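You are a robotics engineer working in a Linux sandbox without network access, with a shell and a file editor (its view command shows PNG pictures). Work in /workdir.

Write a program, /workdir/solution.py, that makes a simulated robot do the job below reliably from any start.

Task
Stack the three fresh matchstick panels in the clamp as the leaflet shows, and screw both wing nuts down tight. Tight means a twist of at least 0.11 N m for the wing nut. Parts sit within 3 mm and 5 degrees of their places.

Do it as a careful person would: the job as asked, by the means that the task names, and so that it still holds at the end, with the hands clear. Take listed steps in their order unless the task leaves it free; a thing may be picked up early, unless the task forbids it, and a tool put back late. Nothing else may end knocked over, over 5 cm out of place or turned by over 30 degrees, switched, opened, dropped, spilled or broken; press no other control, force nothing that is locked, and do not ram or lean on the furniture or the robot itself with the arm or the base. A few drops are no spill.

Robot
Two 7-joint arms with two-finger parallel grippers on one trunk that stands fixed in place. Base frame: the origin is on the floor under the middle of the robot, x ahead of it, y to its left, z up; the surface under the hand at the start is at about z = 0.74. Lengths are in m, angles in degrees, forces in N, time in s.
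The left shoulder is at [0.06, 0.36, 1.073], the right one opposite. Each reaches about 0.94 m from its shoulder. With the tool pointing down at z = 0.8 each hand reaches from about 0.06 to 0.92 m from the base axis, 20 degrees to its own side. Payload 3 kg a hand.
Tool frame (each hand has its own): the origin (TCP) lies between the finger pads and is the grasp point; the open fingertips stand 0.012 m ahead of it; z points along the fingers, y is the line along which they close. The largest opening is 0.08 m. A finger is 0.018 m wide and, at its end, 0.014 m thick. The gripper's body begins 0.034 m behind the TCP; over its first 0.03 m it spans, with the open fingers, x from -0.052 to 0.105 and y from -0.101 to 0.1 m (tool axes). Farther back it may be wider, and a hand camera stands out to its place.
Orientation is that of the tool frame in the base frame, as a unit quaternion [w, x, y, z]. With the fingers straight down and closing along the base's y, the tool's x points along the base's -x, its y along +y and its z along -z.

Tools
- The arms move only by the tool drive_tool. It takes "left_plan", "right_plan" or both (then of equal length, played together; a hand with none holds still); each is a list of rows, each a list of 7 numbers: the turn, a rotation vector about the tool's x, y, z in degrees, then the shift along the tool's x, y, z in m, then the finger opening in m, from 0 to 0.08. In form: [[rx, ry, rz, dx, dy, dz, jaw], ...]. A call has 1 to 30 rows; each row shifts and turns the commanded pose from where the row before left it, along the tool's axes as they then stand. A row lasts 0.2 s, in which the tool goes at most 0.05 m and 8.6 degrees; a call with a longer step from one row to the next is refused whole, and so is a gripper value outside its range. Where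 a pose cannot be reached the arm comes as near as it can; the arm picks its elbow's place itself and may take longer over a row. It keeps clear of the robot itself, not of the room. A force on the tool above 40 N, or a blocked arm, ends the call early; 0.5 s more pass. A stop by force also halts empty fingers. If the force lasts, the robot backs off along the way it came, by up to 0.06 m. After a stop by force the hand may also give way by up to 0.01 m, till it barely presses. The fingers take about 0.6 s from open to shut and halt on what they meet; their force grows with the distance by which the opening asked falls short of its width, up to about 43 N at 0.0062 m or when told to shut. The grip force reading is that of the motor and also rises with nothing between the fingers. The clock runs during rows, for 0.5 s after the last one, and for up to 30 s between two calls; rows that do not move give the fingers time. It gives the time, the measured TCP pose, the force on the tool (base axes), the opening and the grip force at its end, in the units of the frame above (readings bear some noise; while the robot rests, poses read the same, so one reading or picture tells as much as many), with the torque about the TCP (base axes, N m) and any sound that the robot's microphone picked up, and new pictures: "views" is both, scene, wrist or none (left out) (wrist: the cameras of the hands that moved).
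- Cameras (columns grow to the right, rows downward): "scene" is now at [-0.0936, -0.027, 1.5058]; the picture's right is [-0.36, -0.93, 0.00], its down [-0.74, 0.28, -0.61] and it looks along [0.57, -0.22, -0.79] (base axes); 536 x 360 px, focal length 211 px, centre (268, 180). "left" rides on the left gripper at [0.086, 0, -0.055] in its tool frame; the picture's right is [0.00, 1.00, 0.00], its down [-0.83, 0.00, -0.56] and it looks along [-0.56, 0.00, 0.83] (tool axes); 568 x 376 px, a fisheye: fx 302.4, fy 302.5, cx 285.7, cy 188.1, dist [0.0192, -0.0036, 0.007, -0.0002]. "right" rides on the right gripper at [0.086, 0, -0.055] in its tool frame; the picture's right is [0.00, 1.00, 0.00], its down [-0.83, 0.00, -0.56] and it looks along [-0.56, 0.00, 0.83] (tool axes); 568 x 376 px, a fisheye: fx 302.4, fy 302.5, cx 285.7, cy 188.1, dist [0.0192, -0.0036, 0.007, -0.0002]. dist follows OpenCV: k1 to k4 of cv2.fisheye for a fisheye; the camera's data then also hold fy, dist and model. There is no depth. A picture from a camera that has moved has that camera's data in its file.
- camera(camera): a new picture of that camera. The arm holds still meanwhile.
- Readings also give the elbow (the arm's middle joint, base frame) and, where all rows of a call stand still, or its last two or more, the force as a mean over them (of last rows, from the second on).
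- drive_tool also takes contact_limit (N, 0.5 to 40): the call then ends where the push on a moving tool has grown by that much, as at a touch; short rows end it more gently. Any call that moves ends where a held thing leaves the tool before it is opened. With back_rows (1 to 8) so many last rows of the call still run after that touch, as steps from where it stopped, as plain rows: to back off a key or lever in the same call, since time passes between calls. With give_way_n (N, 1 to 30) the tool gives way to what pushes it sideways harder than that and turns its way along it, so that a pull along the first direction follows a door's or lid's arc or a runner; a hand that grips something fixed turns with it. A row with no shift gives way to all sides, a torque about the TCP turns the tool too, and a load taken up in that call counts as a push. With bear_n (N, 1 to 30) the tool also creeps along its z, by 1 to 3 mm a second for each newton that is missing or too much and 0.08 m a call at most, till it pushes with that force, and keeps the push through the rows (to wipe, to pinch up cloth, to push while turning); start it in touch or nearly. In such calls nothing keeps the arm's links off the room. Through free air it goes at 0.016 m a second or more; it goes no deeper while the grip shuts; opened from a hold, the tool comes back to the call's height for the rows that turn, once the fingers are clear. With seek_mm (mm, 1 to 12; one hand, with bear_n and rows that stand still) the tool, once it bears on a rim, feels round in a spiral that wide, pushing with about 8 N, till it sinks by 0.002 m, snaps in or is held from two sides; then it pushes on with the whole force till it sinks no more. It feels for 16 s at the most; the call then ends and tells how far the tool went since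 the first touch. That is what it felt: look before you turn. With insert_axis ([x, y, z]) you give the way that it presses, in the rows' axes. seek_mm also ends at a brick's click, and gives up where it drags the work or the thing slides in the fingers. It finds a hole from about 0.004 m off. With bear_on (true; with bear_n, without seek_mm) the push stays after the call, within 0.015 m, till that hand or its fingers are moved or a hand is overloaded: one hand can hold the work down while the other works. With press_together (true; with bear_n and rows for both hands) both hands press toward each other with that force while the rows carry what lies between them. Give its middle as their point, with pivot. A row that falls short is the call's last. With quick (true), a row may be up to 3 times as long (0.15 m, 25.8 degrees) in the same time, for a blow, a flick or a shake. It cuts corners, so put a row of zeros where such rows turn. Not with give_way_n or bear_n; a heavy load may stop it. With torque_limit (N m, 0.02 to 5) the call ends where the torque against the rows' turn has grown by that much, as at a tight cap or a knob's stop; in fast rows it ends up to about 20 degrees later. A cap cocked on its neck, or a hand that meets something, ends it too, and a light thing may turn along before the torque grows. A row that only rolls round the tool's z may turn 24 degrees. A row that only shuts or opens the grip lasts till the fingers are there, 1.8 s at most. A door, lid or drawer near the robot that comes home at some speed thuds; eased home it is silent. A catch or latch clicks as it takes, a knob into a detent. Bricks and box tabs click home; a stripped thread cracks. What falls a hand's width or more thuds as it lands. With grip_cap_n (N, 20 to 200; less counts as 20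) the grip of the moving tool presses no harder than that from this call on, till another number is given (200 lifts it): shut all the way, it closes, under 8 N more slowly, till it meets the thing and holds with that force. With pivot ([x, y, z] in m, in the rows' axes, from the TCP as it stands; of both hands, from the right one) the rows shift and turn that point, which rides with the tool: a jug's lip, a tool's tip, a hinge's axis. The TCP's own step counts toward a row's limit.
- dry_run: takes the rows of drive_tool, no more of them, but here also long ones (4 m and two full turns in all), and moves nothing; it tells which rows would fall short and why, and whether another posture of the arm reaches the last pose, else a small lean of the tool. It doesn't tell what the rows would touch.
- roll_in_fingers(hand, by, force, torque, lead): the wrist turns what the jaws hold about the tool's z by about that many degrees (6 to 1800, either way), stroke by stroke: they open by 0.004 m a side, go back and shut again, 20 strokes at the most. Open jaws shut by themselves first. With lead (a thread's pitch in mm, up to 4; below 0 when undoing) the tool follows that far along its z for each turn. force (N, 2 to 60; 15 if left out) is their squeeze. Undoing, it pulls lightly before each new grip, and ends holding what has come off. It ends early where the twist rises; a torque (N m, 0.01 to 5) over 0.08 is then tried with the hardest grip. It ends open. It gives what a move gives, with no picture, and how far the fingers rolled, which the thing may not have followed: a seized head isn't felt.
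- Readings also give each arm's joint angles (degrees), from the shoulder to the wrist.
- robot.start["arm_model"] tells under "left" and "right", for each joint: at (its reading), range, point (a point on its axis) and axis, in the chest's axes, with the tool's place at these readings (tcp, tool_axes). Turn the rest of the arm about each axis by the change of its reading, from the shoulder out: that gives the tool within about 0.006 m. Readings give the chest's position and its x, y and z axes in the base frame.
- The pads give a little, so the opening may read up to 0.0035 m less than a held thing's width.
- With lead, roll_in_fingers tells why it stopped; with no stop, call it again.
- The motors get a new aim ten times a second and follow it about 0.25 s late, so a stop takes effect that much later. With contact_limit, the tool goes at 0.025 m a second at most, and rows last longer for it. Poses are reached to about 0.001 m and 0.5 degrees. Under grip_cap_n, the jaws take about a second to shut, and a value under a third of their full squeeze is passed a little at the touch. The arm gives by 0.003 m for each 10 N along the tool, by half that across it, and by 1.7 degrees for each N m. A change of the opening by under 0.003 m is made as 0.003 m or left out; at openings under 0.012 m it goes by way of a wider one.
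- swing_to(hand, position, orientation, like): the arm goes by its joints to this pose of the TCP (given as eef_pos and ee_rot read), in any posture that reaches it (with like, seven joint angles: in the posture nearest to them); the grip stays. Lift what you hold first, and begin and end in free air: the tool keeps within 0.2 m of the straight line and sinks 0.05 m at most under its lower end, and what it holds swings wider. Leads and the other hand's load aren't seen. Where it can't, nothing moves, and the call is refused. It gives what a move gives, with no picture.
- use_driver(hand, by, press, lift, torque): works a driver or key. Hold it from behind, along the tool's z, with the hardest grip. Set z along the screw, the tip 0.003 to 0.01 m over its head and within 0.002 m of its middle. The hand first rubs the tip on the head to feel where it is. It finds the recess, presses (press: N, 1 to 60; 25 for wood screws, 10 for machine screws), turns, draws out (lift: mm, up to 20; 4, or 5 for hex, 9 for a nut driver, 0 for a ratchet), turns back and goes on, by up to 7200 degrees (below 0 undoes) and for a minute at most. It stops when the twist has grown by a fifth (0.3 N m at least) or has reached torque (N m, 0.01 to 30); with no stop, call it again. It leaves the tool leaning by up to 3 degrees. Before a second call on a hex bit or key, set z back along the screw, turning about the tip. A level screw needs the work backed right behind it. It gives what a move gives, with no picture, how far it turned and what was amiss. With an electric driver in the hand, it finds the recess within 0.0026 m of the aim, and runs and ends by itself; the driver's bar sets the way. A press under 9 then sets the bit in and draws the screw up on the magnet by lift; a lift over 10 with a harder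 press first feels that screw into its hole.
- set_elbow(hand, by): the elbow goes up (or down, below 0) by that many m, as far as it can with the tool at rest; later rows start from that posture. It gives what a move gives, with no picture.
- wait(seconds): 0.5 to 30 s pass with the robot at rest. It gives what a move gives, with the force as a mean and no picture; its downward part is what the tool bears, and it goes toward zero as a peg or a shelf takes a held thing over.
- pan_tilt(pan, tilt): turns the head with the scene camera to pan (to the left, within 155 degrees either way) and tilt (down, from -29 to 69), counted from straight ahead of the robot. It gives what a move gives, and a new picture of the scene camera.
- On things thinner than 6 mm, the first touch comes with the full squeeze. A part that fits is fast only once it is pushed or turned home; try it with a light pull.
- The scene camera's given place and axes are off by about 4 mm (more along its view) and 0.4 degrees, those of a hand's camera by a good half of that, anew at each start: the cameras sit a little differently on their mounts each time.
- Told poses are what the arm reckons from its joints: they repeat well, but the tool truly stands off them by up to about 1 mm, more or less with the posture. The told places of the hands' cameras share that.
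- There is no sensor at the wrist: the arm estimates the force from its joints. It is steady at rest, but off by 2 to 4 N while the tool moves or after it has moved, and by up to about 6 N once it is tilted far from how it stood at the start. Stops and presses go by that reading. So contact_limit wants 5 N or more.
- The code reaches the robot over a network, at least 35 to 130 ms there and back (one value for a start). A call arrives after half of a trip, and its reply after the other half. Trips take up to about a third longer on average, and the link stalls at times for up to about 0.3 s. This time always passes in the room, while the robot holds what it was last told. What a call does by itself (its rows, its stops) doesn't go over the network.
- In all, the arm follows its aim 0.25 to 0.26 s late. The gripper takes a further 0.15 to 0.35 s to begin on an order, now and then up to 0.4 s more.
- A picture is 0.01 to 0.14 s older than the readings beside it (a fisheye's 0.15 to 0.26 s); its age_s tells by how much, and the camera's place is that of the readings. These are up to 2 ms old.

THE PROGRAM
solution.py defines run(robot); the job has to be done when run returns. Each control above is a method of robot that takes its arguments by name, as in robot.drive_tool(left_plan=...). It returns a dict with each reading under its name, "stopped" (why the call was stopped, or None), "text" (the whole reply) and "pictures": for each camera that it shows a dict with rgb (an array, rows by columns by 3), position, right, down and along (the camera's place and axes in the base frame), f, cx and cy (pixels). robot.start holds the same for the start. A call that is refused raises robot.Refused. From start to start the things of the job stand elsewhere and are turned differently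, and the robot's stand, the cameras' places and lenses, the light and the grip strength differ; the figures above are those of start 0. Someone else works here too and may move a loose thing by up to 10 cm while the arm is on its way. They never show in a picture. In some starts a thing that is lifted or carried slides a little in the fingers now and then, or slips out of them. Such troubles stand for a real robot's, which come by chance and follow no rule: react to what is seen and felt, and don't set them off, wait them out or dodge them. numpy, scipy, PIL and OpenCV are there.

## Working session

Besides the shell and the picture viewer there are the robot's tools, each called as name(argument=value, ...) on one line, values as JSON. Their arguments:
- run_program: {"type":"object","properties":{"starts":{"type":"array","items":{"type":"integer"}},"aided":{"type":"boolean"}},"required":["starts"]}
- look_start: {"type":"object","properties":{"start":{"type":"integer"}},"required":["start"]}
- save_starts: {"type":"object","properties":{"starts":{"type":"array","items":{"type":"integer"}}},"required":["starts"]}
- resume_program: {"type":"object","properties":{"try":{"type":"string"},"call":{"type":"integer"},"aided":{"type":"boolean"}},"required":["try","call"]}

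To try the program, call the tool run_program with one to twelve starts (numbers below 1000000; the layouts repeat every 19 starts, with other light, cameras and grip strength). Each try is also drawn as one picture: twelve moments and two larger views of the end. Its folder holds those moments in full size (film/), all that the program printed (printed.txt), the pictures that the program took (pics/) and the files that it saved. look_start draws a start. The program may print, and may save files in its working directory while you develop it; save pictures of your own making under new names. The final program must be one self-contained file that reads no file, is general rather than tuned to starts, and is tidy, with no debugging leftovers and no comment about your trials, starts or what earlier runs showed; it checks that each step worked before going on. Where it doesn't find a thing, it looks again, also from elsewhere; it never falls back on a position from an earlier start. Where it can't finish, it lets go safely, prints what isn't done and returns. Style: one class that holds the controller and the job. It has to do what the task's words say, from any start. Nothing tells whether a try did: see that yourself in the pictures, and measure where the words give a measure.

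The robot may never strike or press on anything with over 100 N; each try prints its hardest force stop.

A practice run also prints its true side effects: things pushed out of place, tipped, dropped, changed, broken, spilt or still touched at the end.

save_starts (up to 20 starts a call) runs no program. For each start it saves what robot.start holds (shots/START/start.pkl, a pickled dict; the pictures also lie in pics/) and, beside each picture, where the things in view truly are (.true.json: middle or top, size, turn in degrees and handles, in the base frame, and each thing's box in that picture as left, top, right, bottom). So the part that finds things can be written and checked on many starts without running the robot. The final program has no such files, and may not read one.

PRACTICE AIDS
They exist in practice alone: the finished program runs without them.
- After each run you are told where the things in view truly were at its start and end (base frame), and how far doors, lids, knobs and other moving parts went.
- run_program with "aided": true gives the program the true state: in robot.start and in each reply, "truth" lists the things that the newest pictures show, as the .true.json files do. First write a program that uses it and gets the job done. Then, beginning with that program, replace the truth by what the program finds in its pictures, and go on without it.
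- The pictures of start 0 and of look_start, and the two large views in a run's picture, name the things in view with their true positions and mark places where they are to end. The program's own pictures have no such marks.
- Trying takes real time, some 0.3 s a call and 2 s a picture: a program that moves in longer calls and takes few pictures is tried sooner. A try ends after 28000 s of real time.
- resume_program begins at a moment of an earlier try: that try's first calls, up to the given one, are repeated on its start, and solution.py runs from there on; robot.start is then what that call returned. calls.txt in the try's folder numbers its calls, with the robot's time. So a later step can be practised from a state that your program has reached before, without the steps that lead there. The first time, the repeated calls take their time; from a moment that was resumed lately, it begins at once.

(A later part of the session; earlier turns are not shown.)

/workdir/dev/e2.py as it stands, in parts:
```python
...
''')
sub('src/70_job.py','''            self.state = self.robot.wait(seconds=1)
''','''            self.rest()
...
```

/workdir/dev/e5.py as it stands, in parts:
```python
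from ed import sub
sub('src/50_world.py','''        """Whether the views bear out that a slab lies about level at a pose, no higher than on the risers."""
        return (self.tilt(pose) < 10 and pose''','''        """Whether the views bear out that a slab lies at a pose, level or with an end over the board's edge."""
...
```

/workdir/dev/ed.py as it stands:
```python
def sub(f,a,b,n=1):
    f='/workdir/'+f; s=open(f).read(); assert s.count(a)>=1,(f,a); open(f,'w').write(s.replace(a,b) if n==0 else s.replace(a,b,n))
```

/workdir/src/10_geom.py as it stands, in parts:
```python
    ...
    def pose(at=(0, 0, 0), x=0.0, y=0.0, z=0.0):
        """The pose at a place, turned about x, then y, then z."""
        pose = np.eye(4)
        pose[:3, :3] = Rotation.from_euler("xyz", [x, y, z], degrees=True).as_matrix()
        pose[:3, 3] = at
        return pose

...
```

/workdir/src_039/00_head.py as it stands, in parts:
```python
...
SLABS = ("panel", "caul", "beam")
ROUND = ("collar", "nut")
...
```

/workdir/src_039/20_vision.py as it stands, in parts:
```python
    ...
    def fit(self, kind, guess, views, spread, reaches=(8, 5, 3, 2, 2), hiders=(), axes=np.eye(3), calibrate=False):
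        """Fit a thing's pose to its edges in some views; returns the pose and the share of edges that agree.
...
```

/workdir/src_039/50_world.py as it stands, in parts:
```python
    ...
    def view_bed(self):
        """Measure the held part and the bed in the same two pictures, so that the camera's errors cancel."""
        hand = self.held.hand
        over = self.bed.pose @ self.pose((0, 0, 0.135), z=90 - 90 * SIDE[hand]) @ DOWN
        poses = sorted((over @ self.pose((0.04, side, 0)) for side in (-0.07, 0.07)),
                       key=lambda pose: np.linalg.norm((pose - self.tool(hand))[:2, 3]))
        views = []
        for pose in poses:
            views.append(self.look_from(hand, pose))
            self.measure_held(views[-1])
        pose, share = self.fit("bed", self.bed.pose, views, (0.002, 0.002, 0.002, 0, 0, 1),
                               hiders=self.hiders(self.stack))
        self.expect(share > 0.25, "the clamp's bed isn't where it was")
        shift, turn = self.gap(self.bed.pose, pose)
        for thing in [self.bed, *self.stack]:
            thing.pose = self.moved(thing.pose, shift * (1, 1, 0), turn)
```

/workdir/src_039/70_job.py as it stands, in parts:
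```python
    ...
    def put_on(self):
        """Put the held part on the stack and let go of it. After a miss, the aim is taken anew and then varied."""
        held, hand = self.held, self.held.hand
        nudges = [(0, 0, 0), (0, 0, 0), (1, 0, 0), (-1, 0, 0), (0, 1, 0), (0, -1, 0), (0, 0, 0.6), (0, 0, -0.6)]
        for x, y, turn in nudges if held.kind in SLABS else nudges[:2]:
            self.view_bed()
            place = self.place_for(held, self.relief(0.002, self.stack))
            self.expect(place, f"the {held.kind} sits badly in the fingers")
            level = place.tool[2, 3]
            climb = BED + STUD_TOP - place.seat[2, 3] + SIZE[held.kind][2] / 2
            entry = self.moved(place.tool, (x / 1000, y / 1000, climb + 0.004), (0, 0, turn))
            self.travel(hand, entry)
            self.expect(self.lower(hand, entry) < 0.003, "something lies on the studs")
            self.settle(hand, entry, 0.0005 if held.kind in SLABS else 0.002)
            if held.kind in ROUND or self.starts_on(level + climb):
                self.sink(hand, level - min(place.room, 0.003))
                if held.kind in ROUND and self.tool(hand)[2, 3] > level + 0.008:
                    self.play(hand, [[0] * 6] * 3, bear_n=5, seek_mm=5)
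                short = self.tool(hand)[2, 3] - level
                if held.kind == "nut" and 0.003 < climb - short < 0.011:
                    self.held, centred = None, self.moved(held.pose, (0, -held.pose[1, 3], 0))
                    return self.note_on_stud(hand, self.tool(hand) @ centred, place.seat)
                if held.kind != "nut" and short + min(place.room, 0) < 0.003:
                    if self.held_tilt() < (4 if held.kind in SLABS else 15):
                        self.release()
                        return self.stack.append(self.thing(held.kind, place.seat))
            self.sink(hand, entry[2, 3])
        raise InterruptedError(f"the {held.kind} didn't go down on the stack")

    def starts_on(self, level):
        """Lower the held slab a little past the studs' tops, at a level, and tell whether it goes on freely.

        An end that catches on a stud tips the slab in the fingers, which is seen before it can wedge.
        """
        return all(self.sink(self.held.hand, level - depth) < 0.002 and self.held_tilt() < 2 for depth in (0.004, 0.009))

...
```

```bash
cd /workdir/dev; cat > e7.py <<'E'
from ed import sub
sub('src/50_world.py','''        """Measure the held part and the bed in the same two pictures, so that the camera's errors cancel."""''','''        """Measure the held part and the bed in the same two pictures, so that the camera's errors cancel.

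        Both pictures show both studs. A slab hides too much of the bed for its edges to be told from the cleats'.
        """''')
sub('src/50_world.py','''self.pose((0.04, side, 0)) for side in (-0.07, 0.07)),''','''self.pose((-0.008, side, 0)) for side in (-0.083, 0.083)),''')
sub('src/50_world.py','''        pose, share = self.fit("bed", self.bed.pose, views, (0.002, 0.002, 0.002, 0, 0, 1),
                               hiders=self.hiders(self.stack))''','''        pose, share = self.fit("studs" if self.held.kind in SLABS else "bed", self.bed.pose, views,
                               (0.002, 0.002, 0.001, 0, 0, 1), hiders=self.hiders(self.stack))''')
sub('src/70_job.py','''            if held.kind in ROUND or self.starts_on(level + climb):''','''            if held.kind not in ("caul", "beam") or self.starts_on(level + climb):''')
sub('src/70_job.py','''        """Lower the held slab a little past the studs' tops, at a level, and tell whether it goes on freely.

        An end that catches on a stud tips the slab in the fingers, which is seen before it can wedge.''','''        """Lower the held slab a little past the studs' tops, at a level, and tell whether both holes took them.

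        An end that catches on a stud tips the slab in the fingers, which is seen before it can wedge.''')
E
python3 e7.py; cd ../runs; for s in 3003 3008 3018; do grep -B2 "FAIL.*slipped" 039_start$s/log.txt | grep -E "^[0-9]+ [lr] " | awk 'NR%2==0' | cut -d' ' -f1-9 | cut -c1-60; done;  grep -B3 -A4 "missed the nut" 039_start3003/notes.txt | sed -E 's/stock.*(nut\([^)]*\), nut\([^)]*\)).*/\1/' | cut -c1-140; grep -E -A7 "FAIL the (panel|nut) slipped" 039_start3008/notes.txt | grep -v stock| sed -E 's/ e\[[^]]*\]//g' | cut -c1-140; grep -B3 "sits badly" 039_start3008/notes.txt | cut -c1-180
```

```text
63 r 2 {} [0.4939, -0.3712, 0.7968] F [0.1,
61 l 11 {} [0.5159, -0.0172, 0.8664] F [0.3,
547 r 12 {} [0.5858, -0.321, 0.8] F [-2.4,
933 r 16 {} [0.6599, -0.1149, 0.8645] F [-1.2,
281 r 12 {} [0.6736, -0.3219, 0.7894] F [2.2,
[167] nut(675 -189 762 y127 t0), nut(394 -142 749 y109 t91)
[174] examined r nut (394 -142 749) y108.8 t91 err [ 0.4 -0.   1. ] y-0.2 truetilt 90 score 0.75
[175] grip r cost 11.7 w40 open62 pitch91 lean0 twist-60 z752.5
[181] FAIL the fingers missed the nut share 0.86
[222] nut(675 -189 762 y-53 t0), nut(404 -127 750 y28 t0)
[231] examined l panel (574 114 766) y-89.7 t0 err [-0.1 -1.  -0.2] y0.3 truetilt 0 score 0.80
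[232] grip l cost 0.5 w42 open64 pitch0 lean0 twist-20 z775.5
[246]  held [-0.7 -0.3 -1.1] [0 0 0] 0.64 e[-2.  -0.1 -1. ] held [0.1 0.4 0. ] [0 0 0] 0.60 e[-1.7 -0.2 -1.6] bed [ 0. -0.  0.] -0.10 0.83
[61] FAIL the panel slipped in the fingers share 0.62
[61]  bed [0. 0. 0.] 0.00 0.62
[107] examined r nut (399 -27 749) y96.1 t91 err [1.  0.8 1.1] y0.1 truetilt 90 score 0.72
[108] grip r cost 10.6 w40 open62 pitch91 lean0 twist-84 z752.5
[120] put down nut (455 73 762) y-59.8 t0 err [ 4.6 -1.5  0.5] y-42.8 truetilt 0
[129] examined l panel (510 7 756) y-90.8 t0 err [-0.3  0.9 -0.2] y0.2 truetilt 0 score 0.70
[136] shove panel (-76 -78 y-1) -> (84 -81 y-1) 7 calls
--
[933] FAIL the nut slipped in the fingers share 0.93
[933]  bed [0. 0. 0.] 0.00 0.93
[983] examined r nut (652 -138 761) y-94.6 t90 err [1.7 0.3 1. ] y-0.6 truetilt 90 score 0.82
[991] shove nut (69 63 y-5) -> (213 63 y-5) 8 calls
[1038] examined r nut (635 -176 761) y-145.3 t91 err [ 1.3 -0.   1. ] y-1.3 truetilt 90 score 0.84
[1051] shove nut (107 47 y-56) -> (121 -153 y-56) 13 calls
[323] level True tilt 1.5 share 0.51 panel (590 -69 855) y-90.3 t1 err [0.9 2.4 1.7] y-0.3 truetilt 1
[326] level False tilt 2.1 share 0.48 panel (590 -70 850) y-90.5 t2 err [1.5 0.6 2.4] y-0.5 truetilt 1
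[333]  held [0.1 0.3 0.1] [0 0 0] 0.54 e[-0.6 -1.2 -0.7] held [ 0.8  1.3 -5.7] [-2 -4 -1] 0.57 e[-0.4  0.2 -6.5] bed [-0.1 -0.   0. ] 0.00 0.75
[333] FAIL the panel sits badly in the fingers share 0.75
```

```bash
cd /workdir && ls && wc -l src/*.py && cat dev/mk.sh dev/sn.sh dev/sum.sh
```

```text
__pycache__
data
dev
pics
runs
shots
solution.py
src
src_032
src_034
src_039
start0
   79 src/00_head.py
  147 src/10_geom.py
  187 src/20_vision.py
  307 src/30_find.py
  181 src/40_move.py
  162 src/50_world.py
  265 src/60_grip.py
  251 src/70_job.py
 1579 total
#!/bin/bash
cd /workdir; cat src/*.py dev/wrap.py > solution.py; python3 -m py_compile solution.py && echo built
#!/bin/bash
# the notes on drops and recovery, compact
for d in "$@"; do echo "## $d $(tail -n 2 $d/printed.txt | tr '\n' ' ' | cut -c1-150)"; grep -E "DROP|LANDED|FAIL|shove|claimed|put down|level False|short" $d/notes.txt | sed -E 's/ at bed frame//; s/ err \[[^]]*\] y[-0-9.]+//; s/ share [0-9.]+//; s/ +/ /g; s/truetilt/tt/; s/sink short/ss/; s/put down ([a-z]+) \([^)]*\) y[-0-9.]+ t0/pd \1/; s/LANDED [a-z]+/L/; s/\.[0-9]//g; s/, /,/g' | tr -d "'" | grep -v "L \[\]" | awk '{k=$0; sub(/^\[[0-9]+\] /,"",k); if(k!=p) printf "%s; ", ($2=="DROP"?"\n"$0:k); p=k}'; echo; done
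#!/bin/bash
# compact summary of the notes of some runs
for d in "$@"; do echo "## $d"; grep -E "FAIL|put down|sink short|resists|on stud|level False|check" $d/notes.txt | sed -E 's/ err \[.*truetilt/ tt/; s/ steps z/ z/; s/sink short/ss/' | cut -c1-110 | tr '\n' ';' ; echo; grep -E "stopped" $d/log.txt | grep -vE "changed by as m|torque grew|sank and bears" | cut -c1-330; done
```

```bash
cd /workdir && cat src/00_head.py src/10_geom.py src/20_vision.py
```

```text
"""Stack three matchstick panels in the clamp and screw both wing nuts down.

The leaflet's order is panel, caul, panel, caul, panel, beam, two collars, two wing nuts.
Things are found by colour and shape in the pictures of the hand cameras, and measured by
fitting their edges. Grips and ways are planned on a height map of all that was found.
Poses are 4 x 4 matrices, lengths are in m and angles in degrees. A step that fails raises
InterruptedError and is tried again; RuntimeError ends the job.
"""
import itertools
from types import SimpleNamespace

import cv2
import numpy as np
from scipy.spatial import ConvexHull
from scipy.spatial.transform import Rotation

# The robot. With DOWN, the fingers point down and the hand camera is on the robot's side of them.
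SIDE = {"left": 1, "right": -1}
OTHER = {"left": "right", "right": "left"}
SHOULDER = {"left": np.array([0.06, 0.36, 1.073]), "right": np.array([0.06, -0.36, 1.073])}
PARK = {"left": (0.38, 0.58, 1.06), "right": (0.38, -0.58, 1.06)}
PARK_JOINTS = [-35, -30, 0, 149, 0, 60, -45]
DOWN = np.diag([-1.0, 1.0, -1.0, 1.0])
TIP = 0.012
EMPTY = 0.003
TWIST_RANGE = 134

# Levels of the table, the green board on it, the rests under the slabs, the clamp's bed and its beam.
TABLE = 0.740
MAT = TABLE + 0.012
RISER = MAT + 0.010
BED = MAT + 0.018
BEAM_TOP = BED + 0.0605
MAT_COLOUR = np.array([0.875, 1.0, 0.745], np.float32)

# The kit. A part's origin is its middle, that of the bed or the board the middle of its top.
SIZE = {"panel": (0.133, 0.042, 0.0075), "caul": (0.176, 0.042, 0.010), "beam": (0.176, 0.042, 0.018),
        "collar": (0.022, 0.022, 0.011), "nut": (0.040, 0.018, 0.021), "bed": (0.190, 0.096, 0.018)}
COLOUR = {"panel": "wood", "caul": "white", "beam": "teal", "collar": "black", "nut": "brass", "bed": "wood"}
SLABS = ("panel", "caul", "beam")
ROUND = ("collar", "nut")
BOARD = (0.84, 0.30)
LEAFLET = (0.193, 0.42, 0.265)
STUD_X, STUD_TOP, HOLE, LEAD = 0.072, 0.084, 0.0048, 0.00125
WING = ((7, 2.5), (13, 4), (20, 15), (19.3, 19.5), (17, 21), (12.5, 21), (7, 11))
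ORDER = ("panel", "caul", "panel", "caul", "panel", "beam", "collar", "collar", "nut", "nut")

# The twist that the nuts are given, in N m: well over the 0.11 asked, since its reading is noisy.
# The fingers slip round a seated nut's hub by WING_PLAY before they meet its wings.
TIGHT = 0.4
WING_PLAY = 40

# The squeeze on round parts and on slabs, in N. The light one also limits the twist on a nut.
GRIP = (20, 35)

# The share of a hand camera's picture that lies above the fingers.
FINGER_ROW = 0.7

# Cell sizes of the colour charts and of the height map, and the map's corner and size.
CELL = 0.003
MAP_CELL, MAP_CORNER, MAP_SHAPE = 0.002, np.array([0.0, -0.9]), (550, 850)


class ClampJob:
    """The controller of both arms, what it knows of the table, and the job."""

    def __init__(self, robot):
        self.robot, self.state = robot, robot.start
        self.models = self.kit_models()
        self.lies = {kind: self.ways_to_lie(kind) for kind in ROUND}
        self.body, self.finger = self.hand_shape()
        self.mount = {hand: np.eye(4) for hand in SIDE}
        self.gain = {hand: np.full(3, 1 / 110, np.float32) for hand in SIDE}
        self.jaw = {hand: 0.08 for hand in SIDE}
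        self.chance = np.random.default_rng(0)
        self.board = self.leaflet = self.bed = self.held = None
        self.scenery, self.loose, self.stack, self.slack = [], [], [], []
        self.surveys = self.setbacks = 0

    # ---------------------------------------------------------------- geometry

    @staticmethod
    def pose(at=(0, 0, 0), x=0.0, y=0.0, z=0.0):
        """The pose at a place, turned about x, then y, then z."""
        pose = np.eye(4)
        pose[:3, :3] = Rotation.from_euler("xyz", [x, y, z], degrees=True).as_matrix()
        pose[:3, 3] = at
        return pose

    @staticmethod
    def moved(pose, shift=(0, 0, 0), turn=(0, 0, 0)):
        """A pose shifted, and turned about its own origin by a rotation vector, in the outer axes."""
        out = pose.copy()
        out[:3, :3] = cv2.Rodrigues(np.radians(np.array(turn, float)))[0] @ pose[:3, :3]
        out[:3, 3] += shift
        return out

    @staticmethod
    def gap(start, end):
        """The shift and the turn that take one pose to another."""
        return end[:3, 3] - start[:3, 3], np.degrees(Rotation.from_matrix(end[:3, :3] @ start[:3, :3].T).as_rotvec())

    @staticmethod
    def apply(pose, points):
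        return np.asarray(points) @ pose[:3, :3].T + pose[:3, 3]

    @staticmethod
    def yaw(pose):
        return np.degrees(np.arctan2(pose[1, 0], pose[0, 0]))

    @staticmethod
    def tilt(pose):
        return np.degrees(np.arccos(np.clip(pose[2, 2], -1, 1)))

    @staticmethod
    def box(x, y, z):
        return np.array(list(itertools.product(x, y, z)), float)

    @staticmethod
    def rod(radius, z, at=(0, 0), sides=24):
        turns = np.arange(sides) * 2 * np.pi / sides
        return np.array([(at[0] + radius * np.cos(a), at[1] + radius * np.sin(a), h) for a in turns for h in z])

    @staticmethod
    def planes(corners):
        """The faces of a convex solid: a point p is inside where all n.p + d are below zero."""
        return np.unique(ConvexHull(corners).equations.round(7), axis=0)

    @staticmethod
    def skin(corners, spacing=0.005):
        """Points all over the faces of a convex solid."""
        points = [corners]
        for a, b, c in corners[ConvexHull(corners).simplices]:
            count = int(np.linalg.norm([b - a, c - a, c - b], axis=1).max() / spacing) + 1
            steps = np.array([(i, j) for i in range(count + 1) for j in range(count + 1 - i)]) / count
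            points.append(a + steps @ (b - a, c - a))
        points = np.vstack(points)
        return points[np.unique((points / spacing).round(), axis=0, return_index=True)[1]]

    @staticmethod
    def thing(kind, pose, askew=False):
        """A thing on the table. A slab is askew if it leans on something or stands on its edge."""
        return SimpleNamespace(kind=kind, pose=pose, askew=askew)

    def model(self, solids, holes=(), spacing=0.003):
        """A union of convex solids, given as (corners, colour), with points along its edges.

        Each edge point has its direction and the normals of the two faces that meet there.
        Solids without a colour only stand in the way. A hole is (x, z of its rim, radius).
        """
        edges = []
        for corners, colour in solids:
            hull = ConvexHull(corners)
            for face, others in enumerate(hull.neighbors if colour else []):
                for k, other in enumerate(others):
                    normals = hull.equations[[face, other], :3]
                    if other > face and normals[0] @ normals[1] < 0.999:
                        a, b = corners[np.delete(hull.simplices[face], k)]
                        length = np.linalg.norm(b - a)
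                        count = int(np.ceil(length / spacing))
                        edges += [(a + (b - a) * (i + 0.5) / count, (b - a) / length, *normals, colour, False)
                                  for i in range(count)]
        for x, z, radius in holes:
            for c, s, _ in self.rod(1, [0], sides=20):
                edges.append(((x + radius * c, radius * s, z), (-s, c, 0), (0, 0, np.sign(z)), (-c, -s, 0),
                              solids[0][1], True))
        points, along, first, second, colours, rim = (np.array(column) for column in zip(*edges))
        return SimpleNamespace(points=points, along=along, first=first, second=second, colours=colours, rim=rim,
                               solids=[corners for corners, _ in solids],
                               planes=[self.planes(corners) for corners, _ in solids])

    def kit_models(self):
        """The shapes of the parts, of the bed with its studs, guide pins and cleats, and of the scenery."""
        models = {}
        for kind in SLABS:
            x, y, z = np.array(SIZE[kind]) / 2
            holes = [] if kind == "panel" else [(a, b, HOLE) for a in (-STUD_X, STUD_X) for b in (-z, z)]
            models[kind] = self.model([(self.box((-x, x), (-y, y), (-z, z)), COLOUR[kind])], holes)
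        radius, _, z = np.array(SIZE["collar"]) / 2
        models["collar"] = self.model([(self.rod(radius, (-z, z), sides=40), "black")],
                                      [(0, -z, HOLE), (0, z, HOLE)], 0.0015)
        z = SIZE["nut"][2] / 2
        wings = [np.array([(side * a / 1000, y, b / 1000 - z) for a, b in WING for y in (-0.0019, 0.0019)])
                 for side in (-1, 1)]
        models["nut"] = self.model([(solid, "brass") for solid in [self.rod(0.009, (-z, 0.011 - z), sides=32)] + wings],
                                   [(0, -z, 0.0042), (0, 0.011 - z, 0.0042)], 0.0015)
        for kind, model in models.items():
            model.cover = self.planes(self.box(*[(-half, half) for half in np.array(SIZE[kind]) / 2]))

        x, y, z = np.array(SIZE["bed"]) / (2, 2, 1)
        solids = [(self.box((-x, x), (-y, y), (-z, 0)), "wood")]
        for side in (-1, 1):
            solids += [(self.rod(0.0041, (0, STUD_TOP - 0.0005), (side * STUD_X, 0)), "steel"),
                       (self.box((-0.0665, 0.0665), (side * 0.049, side * 0.057), (-z, -0.008)), None),
                       (self.box((side * 0.096, side * 0.104), (-0.0335, 0.0335), (-z, -0.008)), None)]
            solids += [(self.rod(0.0036, (0, 0.052), (side * 0.0475, b), 8), None) for b in (-0.026, 0.026)]
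        models["bed"] = self.model(solids)
        models["bed"].cover = models["bed"].planes[0]
        models["studs"] = self.model([(self.rod(0.0041, (0.035, STUD_TOP - 0.001), (side * STUD_X, 0)), "steel")
                                      for side in (-1, 1)], spacing=0.002)

        x, y = np.array(BOARD) / 2
        models["board"] = self.model([(self.box((-x, x), (-y, y), (TABLE - MAT, 0)), "mat")], spacing=0.01)
        models["table"] = SimpleNamespace(solids=[self.box((-x - 0.09, x + 0.09), (-0.6, 0.6), [TABLE - MAT])])
        models["risers"] = SimpleNamespace(solids=[self.box((a - 0.005, a + 0.005), (-0.017, 0.017), [0])
                                                   for a in (-0.045, 0.045)])
        depth, width, height = np.array(LEAFLET) + (0.006, 0.04, 0.005)
        steps = [self.box((k * depth / 2 + 0.001, depth - k * depth / 2), (-width / 2, width / 2), [k * height])
                 for k in np.linspace(0, 0.99, 34)]
        models["leaflet"] = SimpleNamespace(solids=[step + (0, 0, 0.008) for step in steps],
                                            cover=self.planes(np.vstack([steps[0], steps[-1]])))
        return models

    def hand_shape(self):
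        """Points on a gripper's body, camera and wrist with a little room round them, and on its +y finger."""
        stalk = np.vstack([self.box((x - 0.005, x + 0.005), (-0.006, 0.006), (z - 0.005, z + 0.005))
                           for x, z in ((0.03, -0.096), (0.085, -0.071))])
        solids = [self.box((-0.022, 0.034), (-0.103, 0.103), (-0.1, -0.032)),
                  self.box((-0.054, -0.02), (-0.018, 0.018), (-0.09, -0.043)),
                  self.box((0.076, 0.114), (-0.015, 0.015), (-0.088, -0.047)), stalk]
        wrist = [self.box((-0.048, 0.048), (-0.09, 0.09), (-0.15, -0.1)), self.rod(0.095, (-0.25, -0.152))]
        body = [self.skin(solid, 0.007) for solid in solids] + [self.skin(solid, 0.014) for solid in wrist]
        finger = np.vstack([self.box((-0.009, 0.009), (0, 0.014), (-0.008, TIP)),
                            self.box((-0.011, 0.011), (0, 0.03), [-0.034])])
        return np.vstack(body), self.skin(finger, 0.004)

    # ---------------------------------------------------------------- pictures

    def make_view(self, hand, picture, tool, jaw):
        """A picture with its camera, its colours scaled so that grey is grey and the mat's green is one."""
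        image = cv2.GaussianBlur(picture["rgb"].astype(np.float32), (0, 0), 0.6)
        red, green, blue = np.moveaxis(image, 2, 0)
        mat = (green > 1.03 * red) & (green > 1.15 * blue) & (red > 0.98 * blue) & (green > 25)
        if mat.mean() > 0.04:
            gain = MAT_COLOUR / np.median(image[mat], axis=0)
            grey = (self.likeness(image * gain, "white") > 0.2) & (image.max(axis=2) < 245)
            if grey.mean() > 0.02:
                white = np.median(image[grey], axis=0)
                gain = gain[1] * white[1] / white
            self.gain[hand] = gain
        told = np.eye(4)
        told[:3, :3] = Rotation.from_matrix(np.array([picture[k] for k in ("right", "down", "along")]).T).as_matrix()
        told[:3, 3] = picture["position"]
        return SimpleNamespace(hand=hand, image=image * self.gain[hand], told=told, tool=tool, lens=picture,
                               hiders=[(tool, planes) for planes in self.finger_planes(jaw)])

    def finger_planes(self, jaw):
        """The fingers and the gripper's body with some room round them, as they stand in the camera's way."""
        solids = [self.box((-0.05, 0.024), (-0.11, 0.11), (-0.08, -0.034))]
        for side in (-1, 1):
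            inner = jaw / 2 - 0.001
            tip = self.box((-0.011, 0.011), (side * inner, side * (inner + 0.017)), (-0.010, 0.014))
            root = self.box((-0.013, 0.013), (side * (inner + 0.012), side * (inner + 0.045)), (-0.04, -0.03))
            solids += [tip, np.vstack([tip[tip[:, 2] < 0], root])]
        return [self.planes(solid) for solid in solids]

    def camera(self, view):
        return view.told @ self.mount[view.hand]

    def project(self, view, points, camera=None):
        """The pixels of points in a fisheye picture."""
        camera = self.camera(view) if camera is None else camera
        local = (points - camera[:3, 3]) @ camera[:3, :3]
        lens, radius = view.lens, np.hypot(local[..., 0], local[..., 1]) + 1e-12
        angle = np.arctan2(radius, local[..., 2])
        bent = np.minimum(angle, 1.4) ** 2
        scale = angle * (1 + bent * np.polyval(np.array(lens["dist"])[::-1], bent)) / radius
        return local[..., :2] * scale[..., None] * (lens["f"], lens["fy"]) + (lens["cx"] - 0.5, lens["cy"] - 0.5)

    @staticmethod
    def sample(image, pixels):
        pixels = pixels.astype(np.float32)
        return cv2.remap(image, pixels[..., 0], pixels[..., 1], cv2.INTER_LINEAR)

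    def in_sight(self, view, points, hiders=()):
        """Which points lie within the picture and behind none of the solids, given as (pose, planes)."""
        pixels = self.project(view, points)
        seen = ((pixels > 4) & (pixels < np.array(view.image.shape[1::-1]) - 5)).all(axis=1)
        eye = self.camera(view)[:3, 3]
        for pose, planes in [*view.hiders, *hiders]:
            normals = planes[:, :3] @ pose[:3, :3].T
            height = normals @ (eye - pose[:3, 3]) + planes[:, 3] + 0.0002
            rate = (points[seen] - eye) @ normals.T + 1e-12
            reach = -height / rate
            enters = np.where(rate < 0, reach, 0).max(axis=1, initial=0)
            seen[seen] = enters >= np.where(rate > 0, reach, 1).min(axis=1, initial=1)
        return seen

    @staticmethod
    def likeness(image, colour):
        """How much each pixel looks like one of the kit's materials, from 0 to 1."""
        red, green, blue = np.moveaxis(image, -1, 0)
        light = (red + green + blue) / 3
        warm, yellow = (red - green) / (light + 0.08), (green - blue) / (light + 0.08)

        def ramp(value, low, high):
            return np.clip((value - low) / (high - low), 0, 1)

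        if colour == "wood":
            return ramp(warm, -0.08, -0.01) * ramp(warm + yellow, 0.05, 0.14)
        if colour == "brass":
            return ramp(warm, -0.07, 0.0) * ramp(yellow - 0.6 * warm, 0.17, 0.29)
        if colour == "teal":
            return ramp(-warm, 0.06, 0.14) * ramp(warm + yellow, 0.02, -0.08)
        if colour == "mat":
            return ramp(-warm, 0.02, 0.08) * ramp(warm + yellow, -0.02, 0.06) * ramp(yellow, 0.08, 0.18)
        grey = ramp(np.hypot(warm, yellow), 0.24, 0.12)
        if colour == "white":
            return grey * ramp(light, 0.9, 2.1)
        if colour == "black":
            return np.maximum(grey * ramp(light, 1.3, 0.7), ramp(light, 0.4, 0.25))
        return grey

    # ---------------------------------------------------------------- measuring by edges

    def visible_edges(self, view, kind, pose, hiders):
        """The edge points of a thing that a view shows, with their pixels and their outward directions there."""
        model = self.models[kind]
        to_eye = self.apply(np.linalg.inv(pose), self.camera(view)[:3, 3]) - model.points
        to_eye /= np.linalg.norm(to_eye, axis=1, keepdims=True)
        first, second = (to_eye * model.first).sum(axis=1), (to_eye * model.second).sum(axis=1)
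        outline = (first * second < 0) & ~model.rim
        sharp = (model.first * model.second).sum(axis=1) < 0.5
        crease = np.where(model.rim, first > 0.3, sharp & (np.minimum(first, second) > 0))
        chosen = np.flatnonzero(outline | crease)
        own = [(pose, planes) for planes in model.planes] if len(model.planes) > 1 else []
        chosen = chosen[self.in_sight(view, self.apply(pose, model.points[chosen]), [*own, *hiders])]
        points = model.points[chosen]
        pixels, along, outward = self.project(view, self.apply(pose, [
            points, points + 1e-4 * model.along[chosen], points + 1e-4 * (model.first + model.second)[chosen]]))
        length = np.linalg.norm(along - pixels, axis=1) + 1e-12
        along = (along - pixels) / length[:, None]
        normal = along[:, ::-1] * (1, -1)
        normal *= np.where((normal * (outward - pixels)).sum(axis=1) < 0, -1, 1)[:, None]
        return SimpleNamespace(view=view, points=points, pixels=pixels, along=along, normal=normal,
                               length=length, outline=outline[chosen], colours=model.colours[chosen])

    def edge_matches(self, view, kind, pose, reach, hiders):
        """A thing's visible edge points, each with the nearest fitting edge within so many pixels."""
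        edges = self.visible_edges(view, kind, pose, hiders)
        if len(edges.points) < 5:
            return None
        steps = np.arange(-2 * reach - 6, 2 * reach + 10) / 2
        lines = edges.pixels[:, None] + steps[:, None] * edges.normal[:, None]
        profile = sum(self.sample(view.image, lines + side * edges.along[:, None]) for side in (-1, 0, 1)) / 3
        like = np.zeros(profile.shape[:2])
        for colour in np.unique(edges.colours):
            like[edges.colours == colour] = self.likeness(profile[edges.colours == colour], colour)
        if kind == "nut":
            like = np.maximum(like, 0.6 * (profile[..., 0] > 1.8))
        light, shiny = profile.mean(axis=2), edges.colours == "steel"
        profile[shiny] = 3 * (profile[shiny] - light[shiny, :, None])
        slope = np.linalg.norm(profile[:, 2:] - profile[:, :-2], axis=2)
        before, here, after = slope[:, 4:-9], slope[:, 5:-8], slope[:, 6:-7]
        inside, outside, steps = like[:, 3:-12], like[:, 9:-6], steps[6:-9]
        if kind in ("beam", "collar"):
            inside = np.maximum(inside, like[:, :-15])
        clean = 1 - 0.7 * like[:, 15:] * (kind == "panel")
        fits = np.where(edges.outline[:, None], inside * clean * (1 - 0.6 * outside), 0.5 * np.maximum(inside, outside))
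        contrast = here / (light[:, 6:-9] + 0.3)
        score = np.sqrt(contrast) * fits * ((here >= before) & (here > after) & (contrast > 0.04))
        rows, best = np.arange(len(score)), (score * np.exp(-(steps / reach) ** 2)).argmax(axis=1)
        before, here, after = before[rows, best], here[rows, best], after[rows, best]
        offset = steps[best] + np.clip(0.25 * (after - before) / (2 * here - before - after + 1e-9), -0.25, 0.25)
        edges.found = edges.pixels + offset[:, None] * edges.normal
        edges.weight = np.minimum(score[rows, best] / 0.4, 1)
        edges.clean = np.where(edges.outline, clean[rows, best], 1)
        return edges

    def fit(self, kind, guess, views, spread, reaches=(8, 5, 3, 2, 2), hiders=(), axes=np.eye(3), calibrate=False):
        """Fit a thing's pose to its edges in some views; returns the pose and the share of edges that agree.

        spread tells how far the guess may be off along and about three axes, in m and degrees.
        With calibrate, the way that the camera sits on its mount is fitted as well.
        """
        hand = views[0].hand
        mount = self.mount[hand]
        scale = np.array([*spread, 0.3] + ([0.002] * 3 + [0.25] * 3 if calibrate else []))
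        state = np.zeros(len(scale))

        def unpack(values):
            values = values * scale
            seat = self.moved(np.eye(4), values[7:10], values[10:]) if calibrate else None
            return self.moved(guess, axes @ values[:3], axes @ values[3:6]), values[6], seat

        def errors(values):
            pose, swell, seat = unpack(values)
            return np.concatenate([
                ((self.project(m.view, self.apply(pose, m.points), m.view.told @ seat if calibrate else None)
                  - m.found) * m.normal).sum(axis=1) + swell * m.outline for m in matches])

        for reach in reaches:
            matches = [self.edge_matches(view, kind, unpack(state)[0], reach, hiders) for view in views]
            matches = [m for m in matches if m]
            if not matches:
                self.mount[hand] = mount
                return guess, 0.0
            weight = np.concatenate([m.weight for m in matches])
            error = errors(state)
            slopes = np.array([(errors(state + 1e-3 * unit) - error) / 1e-3 for unit in np.eye(len(state))]).T
            step = np.zeros(len(state))
            for tolerance in (reach, reach / 2, reach / 4, reach / 4):
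                trust = weight / (1 + ((error + slopes @ step) / tolerance) ** 2) ** 2 / tolerance
                step = -np.linalg.solve(slopes.T @ (slopes * trust[:, None]) + np.eye(len(state)),
                                        slopes.T @ (trust * error) + state)
            state += step
            if calibrate:
                self.mount[hand] = unpack(state)[2]
        worth = np.concatenate([np.where(m.outline, 1, 0.4) * m.length / m.length.mean() for m in matches])
        agreed = (np.abs(errors(state)) < 1.2) * (weight > 0.25) * np.concatenate([m.clean for m in matches])
        self.dbg = matches, errors(state), unpack(state)
        return unpack(state)[0], worth @ agreed / max(worth.sum(), 20)
```

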